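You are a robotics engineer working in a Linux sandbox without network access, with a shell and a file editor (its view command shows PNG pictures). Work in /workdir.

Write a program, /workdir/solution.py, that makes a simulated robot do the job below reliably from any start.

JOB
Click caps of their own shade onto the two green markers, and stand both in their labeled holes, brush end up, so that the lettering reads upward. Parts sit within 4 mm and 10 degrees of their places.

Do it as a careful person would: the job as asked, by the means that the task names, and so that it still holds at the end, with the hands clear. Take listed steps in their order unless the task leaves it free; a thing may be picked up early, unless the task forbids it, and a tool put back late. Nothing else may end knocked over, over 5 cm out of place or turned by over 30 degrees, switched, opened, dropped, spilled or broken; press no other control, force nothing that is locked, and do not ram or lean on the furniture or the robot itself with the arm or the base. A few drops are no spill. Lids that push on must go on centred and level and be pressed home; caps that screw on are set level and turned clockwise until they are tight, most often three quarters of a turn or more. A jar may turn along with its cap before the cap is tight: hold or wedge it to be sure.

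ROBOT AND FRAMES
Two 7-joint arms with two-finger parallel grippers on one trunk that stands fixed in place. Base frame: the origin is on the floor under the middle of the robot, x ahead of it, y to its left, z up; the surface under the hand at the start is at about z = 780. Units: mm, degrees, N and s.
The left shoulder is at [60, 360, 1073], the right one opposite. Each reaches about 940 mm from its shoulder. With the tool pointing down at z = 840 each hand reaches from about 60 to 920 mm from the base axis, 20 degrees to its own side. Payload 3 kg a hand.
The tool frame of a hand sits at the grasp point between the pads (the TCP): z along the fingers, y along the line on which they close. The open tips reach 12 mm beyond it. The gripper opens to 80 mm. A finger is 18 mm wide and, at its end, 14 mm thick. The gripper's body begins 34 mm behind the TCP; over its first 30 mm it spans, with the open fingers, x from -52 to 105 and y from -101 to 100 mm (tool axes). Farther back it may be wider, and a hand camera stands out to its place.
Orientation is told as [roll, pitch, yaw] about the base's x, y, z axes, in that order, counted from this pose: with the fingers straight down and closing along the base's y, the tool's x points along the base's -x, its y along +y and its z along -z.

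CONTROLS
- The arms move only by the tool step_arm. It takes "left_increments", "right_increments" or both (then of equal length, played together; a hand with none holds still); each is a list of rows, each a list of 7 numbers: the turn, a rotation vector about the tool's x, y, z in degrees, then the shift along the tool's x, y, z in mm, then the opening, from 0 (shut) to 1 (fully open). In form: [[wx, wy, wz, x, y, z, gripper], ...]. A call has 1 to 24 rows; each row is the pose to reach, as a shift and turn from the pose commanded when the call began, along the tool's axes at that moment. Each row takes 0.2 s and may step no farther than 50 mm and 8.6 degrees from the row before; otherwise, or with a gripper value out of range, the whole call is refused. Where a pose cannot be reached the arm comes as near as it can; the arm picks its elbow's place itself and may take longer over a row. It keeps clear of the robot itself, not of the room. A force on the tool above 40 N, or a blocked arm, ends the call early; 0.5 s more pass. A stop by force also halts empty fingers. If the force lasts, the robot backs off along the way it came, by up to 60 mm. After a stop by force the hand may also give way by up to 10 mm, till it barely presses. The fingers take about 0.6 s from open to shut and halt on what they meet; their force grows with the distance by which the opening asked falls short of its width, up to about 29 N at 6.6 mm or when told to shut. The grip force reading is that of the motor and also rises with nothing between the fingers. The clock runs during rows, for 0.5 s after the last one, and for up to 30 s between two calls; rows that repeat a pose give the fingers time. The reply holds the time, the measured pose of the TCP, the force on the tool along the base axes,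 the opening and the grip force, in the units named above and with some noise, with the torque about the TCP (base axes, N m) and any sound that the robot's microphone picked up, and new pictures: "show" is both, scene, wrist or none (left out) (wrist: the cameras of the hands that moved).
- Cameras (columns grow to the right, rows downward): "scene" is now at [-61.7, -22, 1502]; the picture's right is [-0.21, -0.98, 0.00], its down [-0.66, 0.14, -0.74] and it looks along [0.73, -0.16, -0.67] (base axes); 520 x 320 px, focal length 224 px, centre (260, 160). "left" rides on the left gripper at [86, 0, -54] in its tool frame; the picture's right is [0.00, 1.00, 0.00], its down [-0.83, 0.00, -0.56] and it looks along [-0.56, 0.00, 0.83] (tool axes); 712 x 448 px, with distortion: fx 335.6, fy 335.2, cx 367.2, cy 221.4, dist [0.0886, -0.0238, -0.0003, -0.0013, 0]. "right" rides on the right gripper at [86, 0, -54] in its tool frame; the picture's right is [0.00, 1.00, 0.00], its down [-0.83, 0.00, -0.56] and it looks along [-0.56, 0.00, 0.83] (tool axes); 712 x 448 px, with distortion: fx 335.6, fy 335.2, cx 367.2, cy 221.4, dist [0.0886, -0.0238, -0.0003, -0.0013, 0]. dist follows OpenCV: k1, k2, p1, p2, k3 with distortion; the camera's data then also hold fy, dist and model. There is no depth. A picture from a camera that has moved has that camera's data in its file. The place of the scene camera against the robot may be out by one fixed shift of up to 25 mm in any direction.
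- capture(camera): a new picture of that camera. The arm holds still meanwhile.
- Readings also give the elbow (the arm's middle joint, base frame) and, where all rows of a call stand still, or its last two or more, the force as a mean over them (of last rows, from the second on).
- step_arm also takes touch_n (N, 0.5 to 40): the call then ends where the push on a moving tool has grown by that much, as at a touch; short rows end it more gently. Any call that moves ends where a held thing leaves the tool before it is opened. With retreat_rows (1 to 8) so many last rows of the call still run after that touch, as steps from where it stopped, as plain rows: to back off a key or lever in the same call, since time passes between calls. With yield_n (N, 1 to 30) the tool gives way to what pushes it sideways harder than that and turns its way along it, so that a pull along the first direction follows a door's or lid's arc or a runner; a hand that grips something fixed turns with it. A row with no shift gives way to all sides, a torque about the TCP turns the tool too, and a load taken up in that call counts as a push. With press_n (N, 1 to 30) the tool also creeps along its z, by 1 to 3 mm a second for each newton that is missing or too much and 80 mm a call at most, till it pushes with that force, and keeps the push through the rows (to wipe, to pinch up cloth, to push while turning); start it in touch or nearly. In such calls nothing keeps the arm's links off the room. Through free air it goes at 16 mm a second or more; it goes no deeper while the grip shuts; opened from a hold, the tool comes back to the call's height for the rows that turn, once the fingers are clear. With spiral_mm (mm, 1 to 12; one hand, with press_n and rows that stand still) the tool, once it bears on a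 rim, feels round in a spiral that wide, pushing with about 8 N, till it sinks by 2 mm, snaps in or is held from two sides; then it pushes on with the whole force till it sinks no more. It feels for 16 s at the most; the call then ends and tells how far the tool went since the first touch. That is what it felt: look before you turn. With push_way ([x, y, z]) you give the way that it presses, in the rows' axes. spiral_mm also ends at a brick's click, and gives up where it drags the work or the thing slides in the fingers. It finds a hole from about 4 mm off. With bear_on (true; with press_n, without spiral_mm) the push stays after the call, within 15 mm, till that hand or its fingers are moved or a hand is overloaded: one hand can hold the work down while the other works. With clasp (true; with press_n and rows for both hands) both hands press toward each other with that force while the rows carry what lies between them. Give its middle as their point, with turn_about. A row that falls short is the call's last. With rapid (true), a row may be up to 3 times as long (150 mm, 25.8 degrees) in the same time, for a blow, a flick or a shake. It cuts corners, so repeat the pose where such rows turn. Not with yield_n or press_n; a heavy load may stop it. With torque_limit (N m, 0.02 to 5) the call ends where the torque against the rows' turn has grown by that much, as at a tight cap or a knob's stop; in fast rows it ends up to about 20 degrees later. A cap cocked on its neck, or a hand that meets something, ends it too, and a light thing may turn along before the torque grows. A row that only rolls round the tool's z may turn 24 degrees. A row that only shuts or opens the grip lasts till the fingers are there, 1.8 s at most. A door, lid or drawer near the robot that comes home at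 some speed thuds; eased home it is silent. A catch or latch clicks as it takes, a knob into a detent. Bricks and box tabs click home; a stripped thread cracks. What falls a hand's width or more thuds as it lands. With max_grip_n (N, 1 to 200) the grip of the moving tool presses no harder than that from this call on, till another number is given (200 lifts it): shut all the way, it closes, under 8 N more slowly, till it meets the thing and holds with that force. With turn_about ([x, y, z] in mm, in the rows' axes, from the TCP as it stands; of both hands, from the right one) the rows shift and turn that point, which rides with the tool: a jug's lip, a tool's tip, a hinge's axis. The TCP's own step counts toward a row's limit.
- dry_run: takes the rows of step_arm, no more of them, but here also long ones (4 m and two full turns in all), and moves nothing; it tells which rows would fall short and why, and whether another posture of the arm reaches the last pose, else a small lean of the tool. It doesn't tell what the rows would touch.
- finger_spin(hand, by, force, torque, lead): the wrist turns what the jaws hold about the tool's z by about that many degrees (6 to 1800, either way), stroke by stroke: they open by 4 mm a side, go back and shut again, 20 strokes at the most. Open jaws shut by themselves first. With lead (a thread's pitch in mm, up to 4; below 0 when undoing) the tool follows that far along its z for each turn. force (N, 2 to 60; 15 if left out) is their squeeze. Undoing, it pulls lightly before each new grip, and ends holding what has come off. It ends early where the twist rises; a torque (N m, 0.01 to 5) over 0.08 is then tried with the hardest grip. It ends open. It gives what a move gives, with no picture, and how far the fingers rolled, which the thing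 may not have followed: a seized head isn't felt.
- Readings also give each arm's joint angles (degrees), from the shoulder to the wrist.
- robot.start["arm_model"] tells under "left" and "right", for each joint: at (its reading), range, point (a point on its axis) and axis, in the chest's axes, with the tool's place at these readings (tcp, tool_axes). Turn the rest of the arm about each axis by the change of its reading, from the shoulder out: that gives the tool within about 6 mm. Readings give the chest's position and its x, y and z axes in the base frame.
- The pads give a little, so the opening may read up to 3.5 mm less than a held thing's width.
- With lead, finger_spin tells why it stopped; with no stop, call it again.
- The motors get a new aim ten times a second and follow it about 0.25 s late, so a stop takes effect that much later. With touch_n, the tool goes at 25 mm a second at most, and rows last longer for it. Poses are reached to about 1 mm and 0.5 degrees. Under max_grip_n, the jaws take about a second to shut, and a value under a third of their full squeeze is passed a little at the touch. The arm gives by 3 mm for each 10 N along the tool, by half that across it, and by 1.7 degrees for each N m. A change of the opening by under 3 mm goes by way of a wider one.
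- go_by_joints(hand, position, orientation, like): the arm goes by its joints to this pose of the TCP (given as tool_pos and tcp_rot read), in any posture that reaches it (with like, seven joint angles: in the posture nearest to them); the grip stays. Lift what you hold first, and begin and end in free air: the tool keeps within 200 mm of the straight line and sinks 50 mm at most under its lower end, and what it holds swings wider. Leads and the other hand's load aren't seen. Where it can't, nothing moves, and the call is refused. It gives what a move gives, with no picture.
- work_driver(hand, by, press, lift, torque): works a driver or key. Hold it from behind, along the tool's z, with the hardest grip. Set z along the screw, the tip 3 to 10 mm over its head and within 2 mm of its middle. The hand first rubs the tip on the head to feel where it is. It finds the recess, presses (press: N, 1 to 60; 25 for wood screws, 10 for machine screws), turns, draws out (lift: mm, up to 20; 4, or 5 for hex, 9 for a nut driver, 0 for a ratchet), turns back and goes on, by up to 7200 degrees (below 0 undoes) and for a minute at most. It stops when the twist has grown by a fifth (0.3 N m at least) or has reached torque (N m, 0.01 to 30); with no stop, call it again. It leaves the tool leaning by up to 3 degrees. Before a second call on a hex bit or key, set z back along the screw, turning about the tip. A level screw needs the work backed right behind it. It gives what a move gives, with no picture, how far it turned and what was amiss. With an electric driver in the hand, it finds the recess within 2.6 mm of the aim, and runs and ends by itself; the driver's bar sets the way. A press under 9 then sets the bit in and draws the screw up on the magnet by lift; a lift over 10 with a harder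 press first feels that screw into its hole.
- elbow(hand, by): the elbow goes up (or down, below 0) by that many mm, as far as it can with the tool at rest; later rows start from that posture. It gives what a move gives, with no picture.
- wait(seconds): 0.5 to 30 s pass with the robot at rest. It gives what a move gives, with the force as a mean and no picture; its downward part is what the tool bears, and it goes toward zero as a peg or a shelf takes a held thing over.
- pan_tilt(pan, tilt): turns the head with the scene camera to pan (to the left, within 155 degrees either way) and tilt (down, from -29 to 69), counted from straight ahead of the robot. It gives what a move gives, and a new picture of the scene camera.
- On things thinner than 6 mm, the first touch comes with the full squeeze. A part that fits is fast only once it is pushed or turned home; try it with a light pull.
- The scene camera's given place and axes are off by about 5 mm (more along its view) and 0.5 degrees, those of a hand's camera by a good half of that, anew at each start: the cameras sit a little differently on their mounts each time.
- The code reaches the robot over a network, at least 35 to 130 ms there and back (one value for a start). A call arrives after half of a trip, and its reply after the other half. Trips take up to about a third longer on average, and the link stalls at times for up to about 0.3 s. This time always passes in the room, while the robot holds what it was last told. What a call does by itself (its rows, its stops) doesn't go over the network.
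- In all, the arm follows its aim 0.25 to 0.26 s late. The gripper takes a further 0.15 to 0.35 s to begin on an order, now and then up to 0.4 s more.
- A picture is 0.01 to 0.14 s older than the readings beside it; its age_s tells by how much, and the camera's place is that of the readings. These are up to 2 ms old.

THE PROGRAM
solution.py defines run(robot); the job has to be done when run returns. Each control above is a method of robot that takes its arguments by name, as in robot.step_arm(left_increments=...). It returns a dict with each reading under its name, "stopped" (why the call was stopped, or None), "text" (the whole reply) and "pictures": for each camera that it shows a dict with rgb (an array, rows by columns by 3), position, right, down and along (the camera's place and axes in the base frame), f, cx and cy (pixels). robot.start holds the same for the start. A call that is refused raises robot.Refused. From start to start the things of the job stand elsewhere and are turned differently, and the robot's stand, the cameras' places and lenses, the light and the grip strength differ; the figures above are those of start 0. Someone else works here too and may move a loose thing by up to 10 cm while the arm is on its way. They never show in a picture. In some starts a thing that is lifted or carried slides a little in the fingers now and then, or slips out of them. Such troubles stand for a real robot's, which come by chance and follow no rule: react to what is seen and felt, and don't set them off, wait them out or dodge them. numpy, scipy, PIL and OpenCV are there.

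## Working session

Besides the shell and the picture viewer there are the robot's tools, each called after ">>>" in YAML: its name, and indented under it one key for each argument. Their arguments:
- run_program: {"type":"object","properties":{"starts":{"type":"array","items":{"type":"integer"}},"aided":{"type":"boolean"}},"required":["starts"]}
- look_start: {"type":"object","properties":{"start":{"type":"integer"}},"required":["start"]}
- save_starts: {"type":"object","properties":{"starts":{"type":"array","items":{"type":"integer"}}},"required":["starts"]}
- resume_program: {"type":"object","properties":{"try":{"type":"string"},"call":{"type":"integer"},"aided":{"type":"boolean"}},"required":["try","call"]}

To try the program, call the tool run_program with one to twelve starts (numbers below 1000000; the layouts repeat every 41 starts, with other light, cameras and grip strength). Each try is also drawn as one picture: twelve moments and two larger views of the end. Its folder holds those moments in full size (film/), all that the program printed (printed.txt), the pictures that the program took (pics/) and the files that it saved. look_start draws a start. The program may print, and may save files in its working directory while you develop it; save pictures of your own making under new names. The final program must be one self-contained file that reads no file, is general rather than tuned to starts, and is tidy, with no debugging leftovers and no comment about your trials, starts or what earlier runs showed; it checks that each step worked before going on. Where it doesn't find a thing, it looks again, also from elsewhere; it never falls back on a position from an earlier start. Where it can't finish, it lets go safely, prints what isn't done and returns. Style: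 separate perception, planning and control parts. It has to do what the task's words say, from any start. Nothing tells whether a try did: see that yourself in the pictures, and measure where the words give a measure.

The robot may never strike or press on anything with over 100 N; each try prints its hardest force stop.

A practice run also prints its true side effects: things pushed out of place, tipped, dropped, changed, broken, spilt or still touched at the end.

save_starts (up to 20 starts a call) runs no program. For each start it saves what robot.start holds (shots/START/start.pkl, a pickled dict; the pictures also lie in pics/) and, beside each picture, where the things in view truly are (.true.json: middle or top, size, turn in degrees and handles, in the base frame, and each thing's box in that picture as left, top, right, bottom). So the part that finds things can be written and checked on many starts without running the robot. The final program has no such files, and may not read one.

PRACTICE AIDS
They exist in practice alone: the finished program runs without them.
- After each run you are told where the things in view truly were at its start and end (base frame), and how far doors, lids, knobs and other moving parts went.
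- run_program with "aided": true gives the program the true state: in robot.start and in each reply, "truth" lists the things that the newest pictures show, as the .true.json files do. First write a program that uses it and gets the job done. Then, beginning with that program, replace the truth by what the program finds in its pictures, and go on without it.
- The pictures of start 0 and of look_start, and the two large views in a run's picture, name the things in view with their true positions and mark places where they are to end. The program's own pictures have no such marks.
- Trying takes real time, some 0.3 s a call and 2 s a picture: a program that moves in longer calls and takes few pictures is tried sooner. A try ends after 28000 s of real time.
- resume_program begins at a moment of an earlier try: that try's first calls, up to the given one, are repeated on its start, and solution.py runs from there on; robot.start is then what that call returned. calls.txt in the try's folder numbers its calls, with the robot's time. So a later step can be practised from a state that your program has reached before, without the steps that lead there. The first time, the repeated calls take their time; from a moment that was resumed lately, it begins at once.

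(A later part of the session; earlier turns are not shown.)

```bash
cd /workdir && cat src/b3_detect.py src/b4_world.py
```

```text
# ---------------------------------------------------------------- perception: finding the parts

@dataclass(eq=False)
class Part:
    """A cap, a marker or the stand, as last seen or felt."""
    kind: str
    pose: np.ndarray
    capped: set = field(default_factory=set)  # a marker's ends (1, -1) that wear a cap
    score: float = 0.0  # how well its outline fitted
    sharpness: float = 0.0  # pixels per mm of the view that it is known from
    shade: str = ""  # of the stand: the shade of the hole at +x
    lean: float = 0.0  # evidence that +x is the mouth or the brush end
    grip: np.ndarray = None  # its pose in the tool frame while it is held
    stood: bool = False

    @property
    def shape(self):
        if self.kind == "marker":
            return marker_shape(self.capped)
        return cap_shape() if self.kind == "cap" else stand_shape()

    @property
    def pieces(self):
        return [carry(self.pose, corners) for _, corners in self.shape]

    @property
    def position(self):
        return self.pose[:3, 3]

    @property
    def upright(self):
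        return abs(self.pose[2, 0]) > 0.8

    @property
    def open_ends(self):
        return sorted({-1, 1} - self.capped)

    def flip(self):
        self.pose = self.pose @ turn(z=180)
        self.capped = {-end for end in self.capped}
        self.lean = -self.lean


def blobs(view, colour, z):
    """Middle, direction, length and width on the plane at height z of each patch of a colour."""
    mask = ((view.likeness[colour] > 0.5) & (view.hidden == 0)).astype(np.uint8)
    mask = cv2.morphologyEx(mask, cv2.MORPH_CLOSE, np.ones((3, 3), np.uint8))
    for contour in cv2.findContours(mask, cv2.RETR_EXTERNAL, cv2.CHAIN_APPROX_NONE)[0]:
        if len(contour) >= 12:
            points = view.on_plane(contour[:, 0], z)[:, :2].astype(np.float32)
            middle, (a, b), angle = cv2.minAreaRect(points)
            if np.hypot(*middle) < WORK_RADIUS and view.scale(np.r_[middle, z]) > 0.6:
                yield np.r_[middle, z], angle + (90 if b > a else 0), max(a, b), min(a, b)


def fit_resting(part, view, reaches=(5, 3, 2, 1), shape=None):
    """Refines the place and heading of a part that rests on something."""
    start = part.pose

    def place(p):
        return shift(*(start[:3, 3] + [p[0], p[1], 0])) @ turn(z=p[2]) @ pose(rotation=start[:3, :3])

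    params, part.score = fit_shape(shape or part.shape, place, (20, 20, 20), [view], reaches)
    part.pose = place(params)
    part.sharpness = view.scale(part.position)
    return part


def fit_held(part, views):
    """A held part's pose in the fingers, where it can slide and tilt but hardly turn aside, and its score.

    The views' cameras are placed in the tool frame of the holding hand.
    """
    def place(p):
        return shift(*p[:3]) @ turn(y=p[3]) @ turn(z=p[4]) @ part.grip

    fits = [fit_shape(part.shape, place, (8, 0.4, 3, 8, 0.7), views, (6, 4, 2, 1, 0.8, 0.8), (0, 0, 0, tilt, 0))
            for tilt in (0, -12, 12)]
    params, score = max(fits, key=lambda fit: fit[1])
    return place(params), score


def in_sight(part, view):
    """The share of a part that is in the picture and not hidden."""
    return np.mean(view.shows(view.project(np.vstack(part.pieces))))


def colours_at(view, T, points):
    pixels = view.project(carry(T, points))
    return np.stack([sample(view.rgb[..., c], pixels) for c in range(3)], -1)


def paleness(view, pieces):
    """Blue over green on caps, leaving out glare: higher for the light shade."""
    mask = cv2.erode(view.cover(pieces), np.ones((3, 3), np.uint8))
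    rgb = view.rgb[(mask > 0) & (view.likeness["green"] > 0.5)]
    if len(rgb) < 3:
        return PALE
    rgb = rgb[rgb[:, 1] >= np.percentile(rgb[:, 1], 30)]
    return np.percentile(rgb[:, 2] / rgb[:, 1], 30)


def shade_of(view, pieces):
    return SHADES[int(paleness(view, pieces) > PALE)]


def table_picture(view, image, z, middle, half, step):
    """A picture resampled on the level plane at height z, rows along x; also what is seen, and where."""
    x, y = np.meshgrid(*(np.arange(m - half, m + half, step) for m in middle[:2]), indexing="ij")
    points = np.stack([x, y, np.full_like(x, z)], -1)
    pixels = view.project(points).astype(np.float32)
    return cv2.remap(image, pixels[..., 0], pixels[..., 1], cv2.INTER_LINEAR), view.shows(pixels), points


def contrast(image, inner, outer):
    """At each pixel, the mean under one mask less the mean under another."""
    return cv2.filter2D(image, -1, np.float32(inner / inner.sum() - outer / outer.sum()))


def scan_plane(view, images, z, angles, match):
    """Slides and turns a pattern over the plane at height z; yields its best scores and poses, best first.

    match gets the resampled images and the pattern's own x and y, and gives a score for each place.
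    """
    middle = view.on_plane([view.matrix[:2, 2]], z)[0]
    maps, seen, points = zip(*(table_picture(view, image, z, middle, 340, 2.0) for image in images))
    grid = np.stack(np.meshgrid(*[np.arange(-46, 47, 2.0)] * 2, indexing="ij"), -1)
    scores = np.array([match(*maps, *np.moveaxis(grid @ turn(z=angle)[:2, :2], -1, 0)) for angle in angles])
    best, points = scores.max(0) * seen[0] * (np.hypot(*points[0].T[:2]).T < WORK_RADIUS), points[0]
    while True:
        i, j = np.unravel_index(best.argmax(), best.shape)
        T = shift(*points[i, j]) @ turn(z=angles[scores[:, i, j].argmax()])
        yield best[i, j], T
        best[np.all(np.abs(carry(inverse(T), points.reshape(-1, 3))[:, :2]) < (90, 14), 1).reshape(best.shape)] = 0


def marker_along(view, T):
    """The marker, with or without caps, that best explains the colours along a line."""
    x, y = np.meshgrid(np.arange(-115, 116.0), np.arange(-6, 6.1))
    pixels = view.project(carry(T, np.stack([x, y, 0 * x], -1)))
    teal, green = (2 * np.sort(sample(view.likeness[colour], pixels), axis=0)[-5:].mean(0) - 0.8
                   for colour in ("teal", "green"))

    def agreement(guess):
        offset, capped = guess
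        at = x[0] - offset
        low, high = (BARREL_HALF if end in capped else NECK_END - 2 for end in (-1, 1))
        return (teal[(at > -low) & (at < high)].sum()
                + sum(green[np.abs(end * at - BARREL_HALF - CAP_HALF) < CAP_HALF].sum() for end in capped))

    offset, capped = max(itertools.product(range(-35, 36), ((), (1,), (-1,), (1, -1))), key=agreement)
    return Part("marker", T @ shift(offset), set(capped))


def find_markers(view):
    """Teal barrels with a green cap or a green nib at an end."""
    def bar(teal, x, y):
        flanks = [contrast(teal, (np.abs(x) < 44) & (np.abs(y) < 5), (np.abs(x) < 44) & (np.abs(y - side) < 3))
                  for side in (-14, 14)]
        return np.minimum(*flanks)

    found, scan = [], scan_plane(view, [view.likeness["teal"]], TABLE_Z + BARREL_RADIUS + 1, range(0, 180, 9), bar)
    for match, T in itertools.islice(scan, 6):
        if match < 0.25:
            break
        barrel = fit_resting(Part("marker", T), view, (5, 3), marker_shape(())[:1])
        marker = fit_resting(marker_along(view, barrel.pose), view, (4, 3, 2, 1))
        tips = [[[end * x, y, 0] for x in range(62, 72) for y in (-1, 0, 1)] for end in (1, -1)]
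        green = np.sort(sample(view.likeness["green"], view.project(carry(marker.pose, tips))), axis=1)[:, -4]
        if marker.score > 0.3 and green.max() > 0.4 and in_sight(marker, view) > 0.95 and marker.sharpness > 0.7:
            if marker.capped:
                marker.shade = shade_of(view, [carry(marker.pose, cap_corners(end * BARREL_HALF, end))
                                               for end in marker.capped])
            found.append(marker)
    return found


def find_caps(view):
    """Green things with the outline of a lying or standing cap."""
    found = []
    for middle, angle, length, width in blobs(view, "green", TABLE_Z + CAP_RADIUS):
        if not (12 < length < 100 and 8 < width < 55):
            continue
        raised = view.on_plane(view.project(middle), TABLE_Z + CAP_HALF)[0]
        guesses = [shift(*middle) @ turn(z=angle + a) for a in (0, -25, 25, 90)]
        guesses += [shift(*raised) @ turn(z=a) @ turn(y=90) for a in (0, 30, 60)]
        if length > 50:
            guesses += [shift(*(s * (length / 2 - 14) * turn(z=angle)[:3, 0])) @ T for T in guesses for s in (-1, 1)]
        fits = sorted((fit_resting(Part("cap", T), view, (6, 3, 1.5)) for T in guesses), key=lambda c: -c.score)
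        for cap in fits:
            if (cap.score > 0.6 and in_sight(cap, view) > 0.95
                    and all(np.linalg.norm(cap.position - other.position) > 22 for other in found)):
                cap.shade = shade_of(view, cap.pieces)
                found.append(cap)
    return found


def find_stand(view):
    """The stand, by its two dark holes beside two green labels."""
    def top(light, green, x, y):
        x = np.abs(np.abs(x) - HOLE_PITCH)
        face = (x < 19) & (np.abs(y) < 25)
        hole, label = (x < 7) & (np.abs(y) < 7), (x < 15) & (np.abs(y - 18) < 5)
        wood = face & ~label & ((x > 10) | (np.abs(y) > 10))
        return np.clip(contrast(light, wood, hole), 0, 1.5) * contrast(green, label, face & ~label)

    light = np.log(cv2.GaussianBlur(view.rgb[..., 0], (0, 0), 1) + 20)
    match, T = next(scan_plane(view, [light, view.likeness["green"]], TABLE_Z + STAND_HEIGHT, range(0, 360, 10), top))
    stand = fit_resting(Part("stand", T), view, (4, 2, 1, 0.8))
    if match < 0.15 or stand.score < 0.6 or in_sight(stand, view) < 1:
        return []
    reds = [np.percentile(colours_at(view, stand.pose, [[s * HOLE_PITCH + x, y, 0] for x in range(-13, 14)
                                                        for y in (14, 18, 22)])[:, 0], 75) for s in (1, -1)]
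    stand.shade = SHADES[int(reds[0] > reds[1])]
    return [stand]


def face_pictures(part, view, radius, x, y):
    """The brightness, on a grid, of each long face that is turned to the camera."""
    grid = np.stack([*np.meshgrid(x, y), np.zeros((len(y), len(x)))], -1)
    for roll in (0, 90, 180, 270):
        face = part.pose @ turn(x=roll) @ shift(z=radius)
        if face[:3, 2] @ unit(view.camera[:3, 3] - face[:3, 3]) > 0.45:
            yield np.log(colours_at(view, face, grid).mean(-1) + 10)


def read_grooves(cap, view):
    """Evidence that a cap's mouth is at +x: three grooves ring its closed half."""
    x, evidence = np.arange(-14, 14.1, 0.25), 0.0
    for face in face_pictures(cap, view, CAP_RADIUS, x, np.arange(-3, 3.1, 0.5)):
        ripple = face.mean(0) - gaussian_filter1d(face.mean(0), 5)
        closed, mouth = (abs(np.mean((ripple * np.exp(2j * np.pi * x / 3.5))[np.abs(x - middle) < 5.25]))
                         for middle in (-8, 8))
        evidence += (closed - mouth) / (closed + mouth + 0.004)
    return evidence


def read_lettering(marker, view):
    """Evidence that a marker's lettering reads toward +x: the wave beside it has a crest in its middle."""
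    step, evidence = 0.25, 0.0
    x, y = np.meshgrid(np.arange(-15, 15.1, step), np.arange(-3, 3.1, step))
    wave = np.exp(-0.5 * ((y - 2 * np.cos(2 * np.pi * x / 7.25)) / 0.8) ** 2) * (np.abs(x) < 12.7)
    for face in face_pictures(marker, view, BARREL_RADIUS, np.arange(-43, 43.1, step), np.arange(-4.5, 4.6, step)):
        face = np.float32(face - np.median(face, axis=1, keepdims=True))
        forward, backward = (cv2.matchTemplate(face, np.float32(w - w.mean(1, keepdims=True)), cv2.TM_CCOEFF_NORMED)
                             [:, np.r_[:18, -18:0]].max() for w in (wave, wave[::-1]))
        evidence += 3 * (forward - backward) * ramp(max(forward, backward), 0.4, 0.6)
    return evidence


def clutter_map(view, middle):
    """Points of the table round middle, and for each whether it is unseen or unlike bare table."""
    rgb, seen, points = table_picture(view, cv2.GaussianBlur(view.rgb, (0, 0), 2), TABLE_Z, middle, 300, 5.0)
    logs = np.log(rgb + 10)
    looks = np.dstack([logs.mean(-1) / 0.9, (logs[..., 0] - logs[..., 1]) / 0.17, (logs[..., 1] - logs[..., 2]) / 0.2])
    usual = np.median(looks[seen & (np.linalg.norm(points - middle, axis=-1) < 200)], axis=0)
    return points.reshape(-1, 3), (~seen | (np.abs(looks - usual).max(-1) > 1)).ravel()

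# ---------------------------------------------------------------- perception: the state of the table

FAR = 50.0


class Solid:
    """Boxes, each a low and a high corner, with points spread over them for measuring clearances."""

    def __init__(self, boxes):
        self.boxes = np.array(boxes, float)
        skins = []
        for low, high in self.boxes:
            step = 5 if min(high - low) < 19 else 12 if min(high - low) < 100 else 20
            grid = np.stack(np.meshgrid(*(np.linspace(a, b, 2 + int((b - a) / step)) for a, b in zip(low, high))), -1)
            skins.append(grid[((grid == low) | (grid == high)).any(-1)])
        self.points = np.vstack(skins)

    def distance(self, T, points):
        """From the solid at pose T to the nearest of some points, FAR at most; below 0 for a point inside."""
        points = carry(inverse(T), points)
        rough = np.maximum(self.boxes[:, 0].min(0) - points, points - self.boxes[:, 1].max(0)).max(1)
        if rough.min() > FAR:
            return FAR
        points = points[rough <= FAR, None]
        outside = np.maximum(self.boxes[:, 0] - points, points - self.boxes[:, 1])
        distances = np.linalg.norm(np.maximum(outside, 0), axis=-1) + np.minimum(outside.max(-1), 0)
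        return min(distances.min(), FAR)


def rod(x0, x1, radius):
    return (min(x0, x1), -radius, -radius), (max(x0, x1), radius, radius)


@lru_cache(None)
def kind_solid(kind, capped):
    if kind == "stand":
        return Solid([((-STAND_HALF[0], -STAND_HALF[1], -STAND_HEIGHT), (*STAND_HALF, 0))])
    if kind == "cap":
        return Solid([rod(-CAP_HALF, CAP_HALF, CAP_RADIUS)])
    return Solid([rod(-BARREL_HALF, BARREL_HALF, BARREL_RADIUS)]
                 + [rod(end * BARREL_HALF, end * CAPPED_HALF, CAP_RADIUS) for end in capped]
                 + [rod(end * a, end * b, radius) for end in {-1, 1} - capped
                    for a, b, radius in ((BARREL_HALF, 59, 4.9), (59, NIB_END, 2.5))])


def solid_of(part):
    return kind_solid(part.kind, frozenset(part.capped))


class World:
    """The stand, the green markers and the loose caps, as far as they are known."""

    def __init__(self):
        self.parts = []
        self.hints = []  # places where something was lost from sight
        self.front = None  # a place on the table before the stand, as that was first seen

    def of(self, kind, shade=None):
        return [part for part in self.parts if part.kind == kind and shade in (None, part.shade)]

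    @property
    def resting(self):
        return [part for part in self.parts if part.grip is None]

    @property
    def stand(self):
        return next(iter(self.of("stand")), None)

    def missing(self):
        """What the job still needs and has not been found."""
        lacking = [] if self.stand else ["the stand"]
        for shade in SHADES:
            markers = self.of("marker", shade)
            if len(markers) != 1:
                lacking.append(f"the {shade} green marker")
            elif len(self.of("cap", shade)) < len(markers[0].open_ends):
                lacking.append(f"a {shade} green cap")
        return lacking

    def forget(self, part):
        self.parts.remove(part)
        self.hints.append(part.position.copy())

    def absorb(self, view):
        """Takes in what a view shows; returns the parts that were seen in it."""
        view = view.without([piece for part in self.parts if part.stood for piece in part.pieces])
        seen = [self.merge(part) for part in find_stand(view) + find_markers(view)]
        bulky = self.of("stand") + self.of("marker")
        seen += [self.merge(cap) for cap in find_caps(view)
                 if not any(self.seems_part_of(cap, part, view) for part in bulky)]
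        for part in self.resting:
            if (part not in seen and not part.stood and in_sight(part, view) == 1
                    and fit_resting(copy.copy(part), view, (4, 2)).score < 0.15):
                self.forget(part)
        self.settle_shades()
        if self.stand and self.front is None:
            self.front = self.stand.position * [1, 1, 0] + [-140, 0, TABLE_Z]
        return seen

    @staticmethod
    def seems_part_of(cap, part, view):
        """Whether what looks like a cap lies in the picture on another part, as labels and worn caps do."""
        hull = [carry(part.pose, solid_of(part).points)] if part.kind == "stand" else part.pieces
        return view.cover(hull)[view.cover(cap.pieces) > 0].mean() > 0.6

    def merge(self, new):
        """Adds a newly seen part, or brings the known part at its place up to date."""
        limit = {"stand": np.inf, "marker": 30, "cap": 16}[new.kind]
        near = [(np.linalg.norm(old.position - new.position), k) for k, old in enumerate(self.parts)
                if old.kind == new.kind and old.grip is None and not old.stood]
        if not near or min(near)[0] > limit:
            self.parts.append(new)
            return new
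        distance, old = min(near)[0], self.parts[min(near)[1]]
        if new.sharpness * new.score > 0.8 * old.sharpness * old.score or distance > 12:
            if new.kind != "stand" and new.pose[:3, 0] @ old.pose[:3, 0] < 0:
                new.flip()
            old.lean *= new.pose[:3, 0] @ old.pose[:3, 0] > 0.9
            old.pose, old.capped, old.score, old.sharpness = new.pose, new.capped, new.score, new.sharpness
            old.shade = new.shade or old.shade
        return old

    def settle_shades(self):
        """A marker without caps has the shade that the other marker has not."""
        markers = self.of("marker")
        if len(markers) == 2:
            for marker, other in itertools.permutations(markers):
                if other.capped and not marker.capped:
                    marker.shade = SHADES[1 - SHADES.index(other.shade)]

    def hole(self, shade):
        """The pose of the mouth of the hole that is labeled with a shade."""
        return self.stand.pose @ shift(HOLE_PITCH if shade == self.stand.shade else -HOLE_PITCH)
```

```bash
cd /workdir && cat src/c1_arm.py src/c2_plan.py src/d1_body.py
```

```text
# ---------------------------------------------------------------- planning: the arms

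class Arm:
    """Kinematics of one arm, worked out for many postures at once."""

    SEEDS = [(0, 10, 10, 120, roll, 70, twist) for roll in (0, 90) for twist in (-150, -45, 60)]
    STRAIGHT = 32.0  # the elbow's angle, short of which the arm loses its reach outward

    def __init__(self, start, hand):
        model = start["arm_model"][hand]
        chest = pose(start["chest position"], np.array(start["chest axes"]).T)
        self.side = SIDE[hand]
        self.zero = np.array(model["at"])
        self.low, self.high = np.array(model["range"]).T
        self.low[3] = self.STRAIGHT
        self.points = carry(chest, model["point"])
        self.axes = unit(np.array(model["axis"]) @ chest[:3, :3].T)
        self.tool = chest @ pose(model["tcp"], np.array(model["tool_axes"]).T)

    def forward(self, joints):
        """The tool's pose, and each joint's axis and a point on it."""
        R, t = np.tile(np.eye(3), (len(joints), 1, 1)), np.zeros((len(joints), 3))
        axes, points = [], []
        for axis, point, angle in zip(self.axes, self.points, np.radians(joints - self.zero).T[..., None, None]):
            axes.append(R @ axis)
            points.append(R @ point + t)
            K = np.cross(np.eye(3), axis)
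            R = R @ (np.eye(3) + np.sin(angle) * K + (1 - np.cos(angle)) * K @ K)
            t = points[-1] - R @ point
        T = np.tile(np.eye(4), (len(joints), 1, 1))
        T[:, :3, :3], T[:, :3, 3] = R, t
        return T @ self.tool, np.stack(axes, 1), np.stack(points, 1)

    def solve(self, goals, joints, rounds):
        """Postures for goal poses, sought from the given ones, and their strain: infinite if out of reach."""
        middle, half = (self.high + self.low) / 2, (self.high - self.low) / 2
        for k in range(rounds):
            T, axes, points = self.forward(joints)
            error = np.c_[(goals - T)[:, :3, 3] / 300, np.cross(T[:, :3, :3], goals[:, :3, :3], axis=1).sum(2) / 2]
            J = np.concatenate([np.cross(axes, T[:, None, :3, 3] - points) / 300, axes], 2)
            ease = (-0.3 * ((joints - middle) / half) ** 3 * (k < rounds - 4))[:, None]
            push = np.linalg.solve(J.transpose(0, 2, 1) @ J + 1e-3 * np.eye(6), (error - (ease @ J)[:, 0])[..., None])
            step = ease[:, 0] + (J @ push)[..., 0]
            step *= 0.4 / np.maximum(np.abs(step).max(1, keepdims=True), 0.4)
            joints = np.clip(joints + np.degrees(step), self.low + 3, self.high - 3)
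        T, _, points = self.forward(joints)
        elbow, wrist = points[:, 3], points[:, 4]
        miss = np.abs((goals - T)[:, :3] * [100, 100, 100, 1]).max((1, 2))
        strain = (10 * (ramp(np.minimum(joints - self.low, self.high - joints), 30, 0) ** 2).sum(1)
                  + 10 * ramp(elbow[:, 2], TABLE_Z + 330, TABLE_Z + 200) + 10 * ramp(self.side * elbow[:, 1], 250, 100)
                  + 5 * ramp(wrist[:, 2], TABLE_Z + 160, TABLE_Z + 80))
        possible = (miss < 1.5) & (wrist[:, 2] > TABLE_Z + 80) & (elbow[:, 2] > TABLE_Z + 200)
        return joints, np.where(possible, strain, np.inf)

    def follow(self, paths, now):
        """For each path of tool poses, the best posture to begin it in and what it costs from the posture now."""
        seeds = np.vstack([now, self.SEEDS])
        goals = np.repeat(np.array(paths), len(seeds), axis=0)
        first, strain = self.solve(goals[:, 0], np.tile(seeds, (len(paths), 1)), 30)
        joints, live = first.copy(), np.isfinite(strain)
        for k in range(1, goals.shape[1]):
            if live.any():
                joints[live], more = self.solve(goals[live, k], joints[live], 10)
                strain[live] = np.maximum(strain[live], more)
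                live = np.isfinite(strain)
        cost = (strain + np.abs(first - now).sum(1) / 150).reshape(len(paths), -1)
        best = cost.argmin(1) + len(seeds) * np.arange(len(paths))
        return first[best], cost.min(1)


@lru_cache(None)
def hand_solid(opening):
    """Fingers, body, camera and wrist in the tool frame."""
    fingers = [((-half, min(a, b), z0), (half, max(a, b), z1)) for s in (-1, 1)
               for half, z0, z1, a, b in ((9, -6, 12, s * opening / 2, s * (opening / 2 + 15)),
                                          (11, -34, -6, s * (opening / 2 + 7), s * (opening / 2 + 27)))]
    return Solid(fingers + [((-33, -101, -100), (33, 101, -34)), ((-52, -35, -100), (-33, 35, -34)),
                            ((33, -18, -80), (105, 18, -34)), ((-52, -52, -250), (52, 52, -100))])

# ---------------------------------------------------------------- planning: paths for the hands

SAFE_Z = TABLE_Z + 130  # a hand that travels stays above this
FINGERTIPS = np.array([[x, y, 12] for x in (-9, 9) for y in (-1, 1)], float)
HOVER = 75.0
STANDING_GRIP = 32.0, 30.0  # from the marker's middle toward the brush end; the tool's lean that way
READY = NIB_END + 10 - BARREL_HALF  # a cap this far from its seat is clear of the nib
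ABOVE_HOLE = HOLE_DEPTH + 25  # a marker this far above its place is clear of the stand


class Setback(Exception):
    """A step did not work out; the job goes on from what is then seen."""


@dataclass
class Plan:
    """A path of tool poses, the posture to begin it in, and what else was chosen with it."""
    hand: str
    path: list
    joints: np.ndarray
    cost: float
    choice: object = None


def seat(end, away=0.0):
    """The pose of a cap on one end of a marker, in the marker's frame."""
    return shift(end * (BARREL_HALF + CAP_HALF + away)) @ turn(z=90 + 90 * end)


def slanted(slant, azimuth):
    """The direction that is slant degrees from straight down, toward an azimuth."""
    return (turn(z=azimuth) @ turn(y=-slant))[:3, :3] @ -UP


def heading(vector):
    return np.degrees(np.arctan2(vector[1], vector[0]))


class Planner:
    """Chooses poses and routes that the arms reach and that keep clear of what is known."""

    def __init__(self, start, body, world):
        self.arms = {hand: Arm(start, hand) for hand in HANDS}
        self.body, self.world = body, world
        self.random = np.random.default_rng(0)

    def points(self, hand, opening=None):
        """Points on a hand and its load, in the tool frame."""
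        points = hand_solid(round(self.body.width(hand) if opening is None else opening)).points
        load = self.body.load[hand]
        return points if load is None else np.vstack([points, carry(load.grip, solid_of(load).points)])

    def clearance(self, points, but=None):
        """The least distance from points to the resting parts."""
        return min([FAR] + [solid_of(part).distance(part.pose, points) for part in self.world.resting if part is not but])

    def elbow_room(self, hand, points):
        """The least distance from points of one hand to the other hand and its load."""
        other = OTHER[hand]
        load = self.body.load[other]
        room = hand_solid(round(self.body.width(other))).distance(self.body.tool(other), points)
        return min(room, solid_of(load).distance(load.pose, points)) if load else room

    def raised(self, hand, T, opening=None):
        lowest = carry(T, self.points(hand, opening))[:, 2].min()
        return shift(z=max(SAFE_Z - lowest, 0)) @ T

    def best(self, hand, options):
        """The cheapest of the options (cost, path, choice) that the arm can follow, or None."""
        options, plans = sorted(options, key=lambda option: option[0]), []
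        while options and not any(plan.cost < options[0][0] + 3 for plan in plans):
            batch, options = options[:16], options[16:]
            joints, strains = self.arms[hand].follow([path for _, path, _ in batch], self.body.joints(hand))
            plans += [Plan(hand, path, first, cost + strain, choice)
                      for (cost, path, choice), first, strain in zip(batch, joints, strains) if np.isfinite(strain)]
        return min(plans, key=lambda plan: plan.cost, default=None)

    def route(self, hand, goal):
        """Postures to go through, by the joints, to a goal posture."""
        arm, now = self.arms[hand], self.body.joints(hand)
        ends = np.array([now, goal])
        high, strain = arm.solve(shift(z=100) @ arm.forward(ends)[0], ends, 15)
        first, last = ([q] if np.isfinite(s) else [] for q, s in zip(high, strain))
        hub = [self.rest(hand, height=320).joints]
        detours = [first + [np.clip(ends.mean(0) + aside, arm.low + 10, arm.high - 10)] + last
                   for aside in self.random.normal(0, 20, (30, 7))]
        for stops in ([], first, last, first + last, hub, first + hub + last, *detours):
            stops = [now, *stops, goal]
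            if self.is_clear(hand, stops):
                return stops[1:]
        raise Setback(f"no clear route for the {hand} hand")

    def is_clear(self, hand, stops):
        postures = np.vstack([np.linspace(a, b, 3 + int(np.abs(a - b).max() / 8)) for a, b in zip(stops, stops[1:])])
        tools, _, joints = self.arms[hand].forward(postures)
        points, margins = self.points(hand), []
        for T, wrist in zip(tools, joints[:, 4]):
            at = carry(T, points)
            margins.append([at[:, 2].min() - SAFE_Z + 15, wrist[2] - SAFE_Z - 50, self.clearance(at) - 30,
                            self.elbow_room(hand, at) - 40])
        margins = np.array(margins)
        return np.all(margins > np.minimum(margins[[0, -1]].min(0), 0) - 5)

    def rest(self, hand, height=220.0):
        """Where a hand waits: over the table, on its own side."""
        x = self.body.tool(hand)[0, 3] if self.world.front is None else self.world.front[0] + 50
        T = pose((x, SIDE[hand] * 420, TABLE_Z + height), TOOL_DOWN)
        return self.best(hand, [(0, [T], None)])

    def viewpoint(self, hand, target, distance, slant, azimuth, rolls=range(0, 360, 30)):
        """A pose from which the hand's camera looks at a target, about in the wished direction."""
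        options, points = [], self.points(hand)
        wish = frame((0, 0, 0), turn(z=azimuth - 90)[:3, 0], slanted(slant, azimuth))
        for (a, b), roll in itertools.product(((0, 0), (15, 0), (-15, 0), (0, 15), (0, -15)), rolls):
            camera = shift(*target) @ wish @ turn(a, b) @ turn(z=roll) @ shift(z=-distance) @ turn(x=-6)
            T = camera @ inverse(self.body.mount[hand])
            at = carry(T, points)
            if at[:, 2].min() > TABLE_Z + 50 and self.clearance(at) > 20 and self.elbow_room(hand, at) > 40:
                options.append((3 * (a != b) + 3 * (1 + T[2, 2]), [self.raised(hand, T), T], None))
        return self.best(hand, options)

    def grasp(self, hand, part, to_stand=False, shunned=()):
        """A way to pick up a resting part; the choice is how far the fingers open."""
        options = []
        for cost, T in self.grips(part, to_stand):
            for opening in (32, 24, 18):
                if not part.upright:
                    tips = carry(T, FINGERTIPS * [1, opening / 2 + 14, 1])
                    T = shift(z=part.position[2] - BARREL_RADIUS + 1 - tips[:, 2].min()) @ T
                at = carry(T, hand_solid(opening).points)
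                room = self.clearance(at, part)
                failures = sum(gap(T, bad)[0] < 8 and opening >= wide for bad, wide in shunned)
                if room > -1 and at[:, 2].min() > TABLE_Z - 3:
                    above = shift(z=HOVER) @ T
                    options.append((cost + (32 - opening) / 5 + 20 * ramp(room, 8, 0) ** 2 + 15 * failures,
                                    [self.raised(hand, above, opening), above, T], opening))
                if room > 8 and not failures:
                    break
        return self.best(hand, options)

    @staticmethod
    def grips(part, to_stand):
        """Tool poses that put the pads on two flat sides of a part, each with what speaks against it."""
        if part.upright:
            for roll, tilt in itertools.product((0, 90, 180, 270), (0, 12, -12)):
                side = (part.pose @ turn(x=roll))[:3, 1] * [1, 1, 0]
                yield abs(tilt) / 3, frame(part.position + (CAP_HALF - 8) * UP, side, -UP) @ turn(y=tilt)
            return
        axis = unit(part.pose[:3, 0] * [1, 1, 0])
        if to_stand:
            offset, tilt = STANDING_GRIP
            ways = [(0, -1, offset, tilt, 0), (3, -1, offset - 8, tilt, 0), (3, -1, offset, tilt - 7, 0)]
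        else:
            # A cap's mouth is best kept toward the camera; a marker's only open end, away from it and near the fingers.
            better, middle, spread = (1, 0, 4) if part.kind == "cap" else (sum(part.capped), -18 * sum(part.capped), 6)
            ways = [(4 * (way == -better) + 2 * (aside != 0) + abs(tilt) / 6 + abs(lean), way, middle + aside, tilt, lean)
                    for way in (1, -1) for aside in (0, -spread, spread) for tilt in (0, -12, 12, 22, 32)
                    for lean in ((0, -9, 9) if aside == 0 else (0,))]
        for cost, way, offset, tilt, lean in ways:
            yield cost, frame(part.position + offset * axis, way * axis, -UP) @ turn(x=lean) @ turn(y=tilt) @ shift(z=-6)

    def meeting(self, holder):
        """Paths on which one hand holds a marker still and the other shows it its cap and puts that on.

        The choices are the marker's end and the cap's pose on the marker.
        """
        capper = OTHER[holder]
        marker, cap = self.body.load[holder], self.body.load[capper]
        solid, points = hand_solid(14), hand_solid(26).points
        marker_points = carry(marker.grip, solid_of(marker).points)
        options = []
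        for end, roll in itertools.product(marker.open_ends, (0, 90, 180, 270)):
            seated = seat(end) @ turn(x=roll)
            home, ready = (marker.grip @ seated @ shift(-away) @ inverse(cap.grip) for away in (0, READY))
            shows = [ready @ shift(y=y, z=-25) for y in (-45, 45)]
            path = [shows[0] @ shift(z=-70), *shows, ready, home, home @ shift(z=-60)]
            room = min(solid.distance(np.eye(4), carry(T, points)) for T in path)
            if room < 8 or min(solid.distance(T, marker_points) for T in shows) < 8:
                continue
            for place in self.meeting_places():
                T = place @ inverse(marker.grip @ seated)
                tools = {holder: T, capper: T @ home}
                if all(SIDE[hand] * tool[1, 2] < 0.3 and tool[2, 2] < 0.4 for hand, tool in tools.items()):
                    lift = max(self.raised(hand, tool)[2, 3] - tool[2, 3] for hand, tool in tools.items())
                    looks_up = (T @ home @ self.body.mount[capper])[2, 2]
                    points_ahead = max(tool[0, 2] for tool in tools.values())
                    cost = (10 * ramp(room, 25, 8) + 8 * ramp(looks_up, -0.5, 0.3) + 10 * ramp(points_ahead, 0.5, 1)
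                            + lift / 40)
                    options.append((cost, [shift(z=lift) @ T @ step for step in [np.eye(4), *path]], end, seated))
        if not options:
            return None
        costs, paths, ends, seats = zip(*options)
        held, holding = self.arms[holder].follow([path[:1] for path in paths], self.body.joints(holder))
        moved, moving = self.arms[capper].follow([path[1:] for path in paths], self.body.joints(capper))
        costs = holding + moving + costs
        k = costs.argmin()
        if np.isfinite(costs[k]):
            return (Plan(holder, paths[k][:1], held[k], costs[k], ends[k]),
                    Plan(capper, paths[k][1:], moved[k], costs[k], seats[k]))

    def meeting_places(self):
        """Poses of a cap, over the table between the arms, at which the hands may meet."""
        middle = shift(max(self.world.front[0] + 30, 450), 0, TABLE_Z + 180)
        return [middle @ turn(y=pitch) @ turn(x=roll) for pitch in range(0, 360, 45) for roll in range(0, 360, 30)]

    def laying(self, hand, clutter, stander):
        """A path that sets the hand's load on bare table, where the standing hand can take it up again.

        The choice is the load as it then rests.
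        """
        part, (points, foreign) = self.body.load[hand], clutter
        rests = [(turn(x=roll), CAP_RADIUS) for roll in (0, 90, 180, 270)] + [(turn(y=90), CAP_HALF)] * (part.kind == "cap")
        rest, height = min(rests, key=lambda r: (part.grip @ inverse(r[0]))[2, 2])
        own, length = self.points(hand, 26), solid_of(part).points[:, 0].max()
        options = []
        for x, y, angle in itertools.product((35, 0, -35), range(-260, 1, 35), (0, 90, 180, 270)):
            spot = shift(*(self.world.front + [x, y, height])) @ turn(z=angle)
            under = np.all(np.abs(carry(inverse(spot), points)[:, :2]) < (length + 15, 30), 1)
            T = spot @ rest @ inverse(part.grip)
            room = self.clearance(carry(spot @ rest, solid_of(part).points))
            if room > 25 and self.clearance(carry(T, own)) > 10:
                cost = 60 * foreign[under].mean() + 10 * ramp(room, FAR, 25) + np.hypot(x, y + 110) / 50
                options.append((cost, [self.raised(hand, T), T], Part(part.kind, spot @ rest, part.capped)))
        if part.kind == "marker" and options:
            options = sorted(options, key=lambda option: option[0])[:32]
            again = [next(self.grips(lying, True))[1] for _, _, lying in options]
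            costs = self.arms[stander].follow([[T] for T in again], self.body.joints(stander))[1]
            costs += [20 * ramp(self.clearance(carry(T, hand_solid(32).points)), 8, 0) for T in again]
            options = [(cost + min(more, 30), path, lying) for (cost, path, lying), more in zip(options, costs)]
        return self.best(hand, options)

    def standing(self, hand):
        """A path that brings a marker over its hole, brush end up, lowers it in and draws back.

        The choice is the marker's pose in the hole.
        """
        marker = self.body.load[hand]
        middle = self.world.hole(marker.shade) @ shift(z=CAPPED_HALF - HOLE_DEPTH)
        options = []
        for roll in (0, 90, 180, 270):
            stood = middle @ turn(z=roll) @ turn(y=-90)
            T = stood @ inverse(marker.grip)
            above = shift(z=ABOVE_HOLE) @ T
            path = [self.raised(hand, above), above, T, T @ shift(z=-55)]
            room = min(self.clearance(carry(P, hand_solid(24).points)) for P in path)
            if room > 1:
                options.append((10 * ramp(room, 10, 0), path, stood))
        return self.best(hand, options)

    def watching(self, hand):
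        """A pose from which a hand's camera sees the other hand's marker from the side, and the stand below it."""
        holding = self.body.tool(OTHER[hand])
        across = holding[:3, 1] * np.sign(holding[:3, 1] @ (holding[:3, 3] - self.arms[hand].points[0]))
        azimuth = heading(across - 0.6 * unit(holding[:3, 2] * [1, 1, 0]))
        target = self.body.load[OTHER[hand]].position - 50 * UP
        return self.viewpoint(hand, target, 260, 56, azimuth)

# ---------------------------------------------------------------- control: hands and cameras

FULL_OPENING = 80.0
HELD_WIDTHS = 10.0, 15.0


class Body:
    """The robot's two hands: what they read, see, hold and do."""

    def __init__(self, robot, world):
        self.robot, self.world = robot, world
        self.state = dict(robot.start)
        self.opening = {hand: self.width(hand) for hand in HANDS}
        self.load = dict.fromkeys(HANDS)
        self.mount, self.gain = {}, {}

    def tool(self, hand):
        return tool_pose(self.state[f"{hand}_tool_pos"], self.state[f"{hand}_tcp_rot"])

    def joints(self, hand):
        return np.array(self.state[f"{hand}_joint angles"], float)

    def width(self, hand):
        return min(self.state[f"{hand}_grip_width"], FULL_OPENING)

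    def force(self, hand):
        return np.array(self.state[f"{hand}_contact_force"], float)

    def call(self, control, **arguments):
        """Runs a control and follows the loads; a load that has left its fingers is a setback."""
        reply = getattr(self.robot, control)(**arguments)
        self.state.update(reply)
        lost = [hand for hand in HANDS if self.load[hand] and self.width(hand) < HELD_WIDTHS[0]]
        for hand, part in self.load.items():
            if part:
                part.pose = self.tool(hand) @ part.grip
        for hand in lost:
            self.world.forget(self.unload(hand))
        if lost:
            raise Setback(f"something slipped out of the {lost[0]} hand")
        return reply

    def unload(self, hand):
        part, self.load[hand] = self.load[hand], None
        part.grip = None
        return part

    def calibrate(self, hand):
        """Finds where the hand's camera truly sits, from a picture of the open fingers."""
        picture = self.robot.start["pictures"].get(hand)
        for _ in range(3):
            if picture is not None and self.width(hand) > 70:
                self.mount[hand], self.gain[hand], share = calibrate(picture, self.tool(hand),
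                                                                     self.state[f"{hand}_grip_width"])
                if share > 0.6:
                    break
            self.move(hand, self.tool(hand) @ turn(z=20))
            self.open(hand, FULL_OPENING)
            picture = self.call("capture", camera=hand)["pictures"][hand]
        return self.view(hand, picture)

    def view(self, hand, picture):
        view = View(picture, self.tool(hand) @ self.mount[hand], self.gain[hand])
        return view.without([piece for h in HANDS for piece in finger_corners(self.tool(h), self.width(h))])

    def look(self, hand, but=None):
        """A new view from a hand's camera, in which fingers and loads (but the one named) don't count."""
        view = self.view(hand, self.call("capture", camera=hand)["pictures"][hand])
        return view.without([piece for part in self.load.values() if part and part is not but for piece in part.pieces])

    def rows(self, hand, rows, **options):
        grip = self.opening[hand] / FULL_OPENING
        return self.call("step_arm", **{f"{hand}_increments": [[*map(float, row), grip] for row in rows]}, **options)

    def open(self, hand, opening):
        self.opening[hand] = opening
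        self.rows(hand, np.zeros((3, 6)))

    def slide(self, hand, goal, step=30.0, **options):
        """Moves straight toward a pose, step mm a row; returns whether something stopped the hand."""
        while True:
            D = inverse(self.tool(hand)) @ goal
            way = np.r_[rotation_vector(D[:3, :3]), D[:3, 3]]
            count = int(max(np.linalg.norm(way[:3]) / 7, np.linalg.norm(way[3:]) / step)) + 1
            shares = np.minimum(np.arange(1, count + 2) / count, 1)[:24]
            if self.rows(hand, shares[:, None] * way, **options)["stopped"]:
                return True
            if shares[-1] == 1:
                return False

    def move(self, hand, goal, within=4.0):
        """Moves through free air to a pose, and makes sure of it."""
        for _ in range(4):
            distance, angle = gap(self.tool(hand), goal)
            if distance < within and angle < 0.7 * within:
                return
            if self.slide(hand, goal):
                raise Setback(f"the {hand} hand was stopped: {self.state['stopped']}")
        if max(gap(self.tool(hand), goal)) > within + 1.5:
            raise Setback(f"the {hand} hand fell short")

    def swing(self, hand, T, joints):
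        """Goes by the joints to a pose."""
        try:
            reply = self.call("go_by_joints", hand=hand, position=T[:3, 3].tolist(),
                              orientation=tool_angles(T).tolist(), like=joints.tolist())
        except self.robot.Refused:
            return False
        if reply["stopped"]:
            raise Setback(f"the {hand} arm was stopped: {reply['stopped']}")
        return True
```

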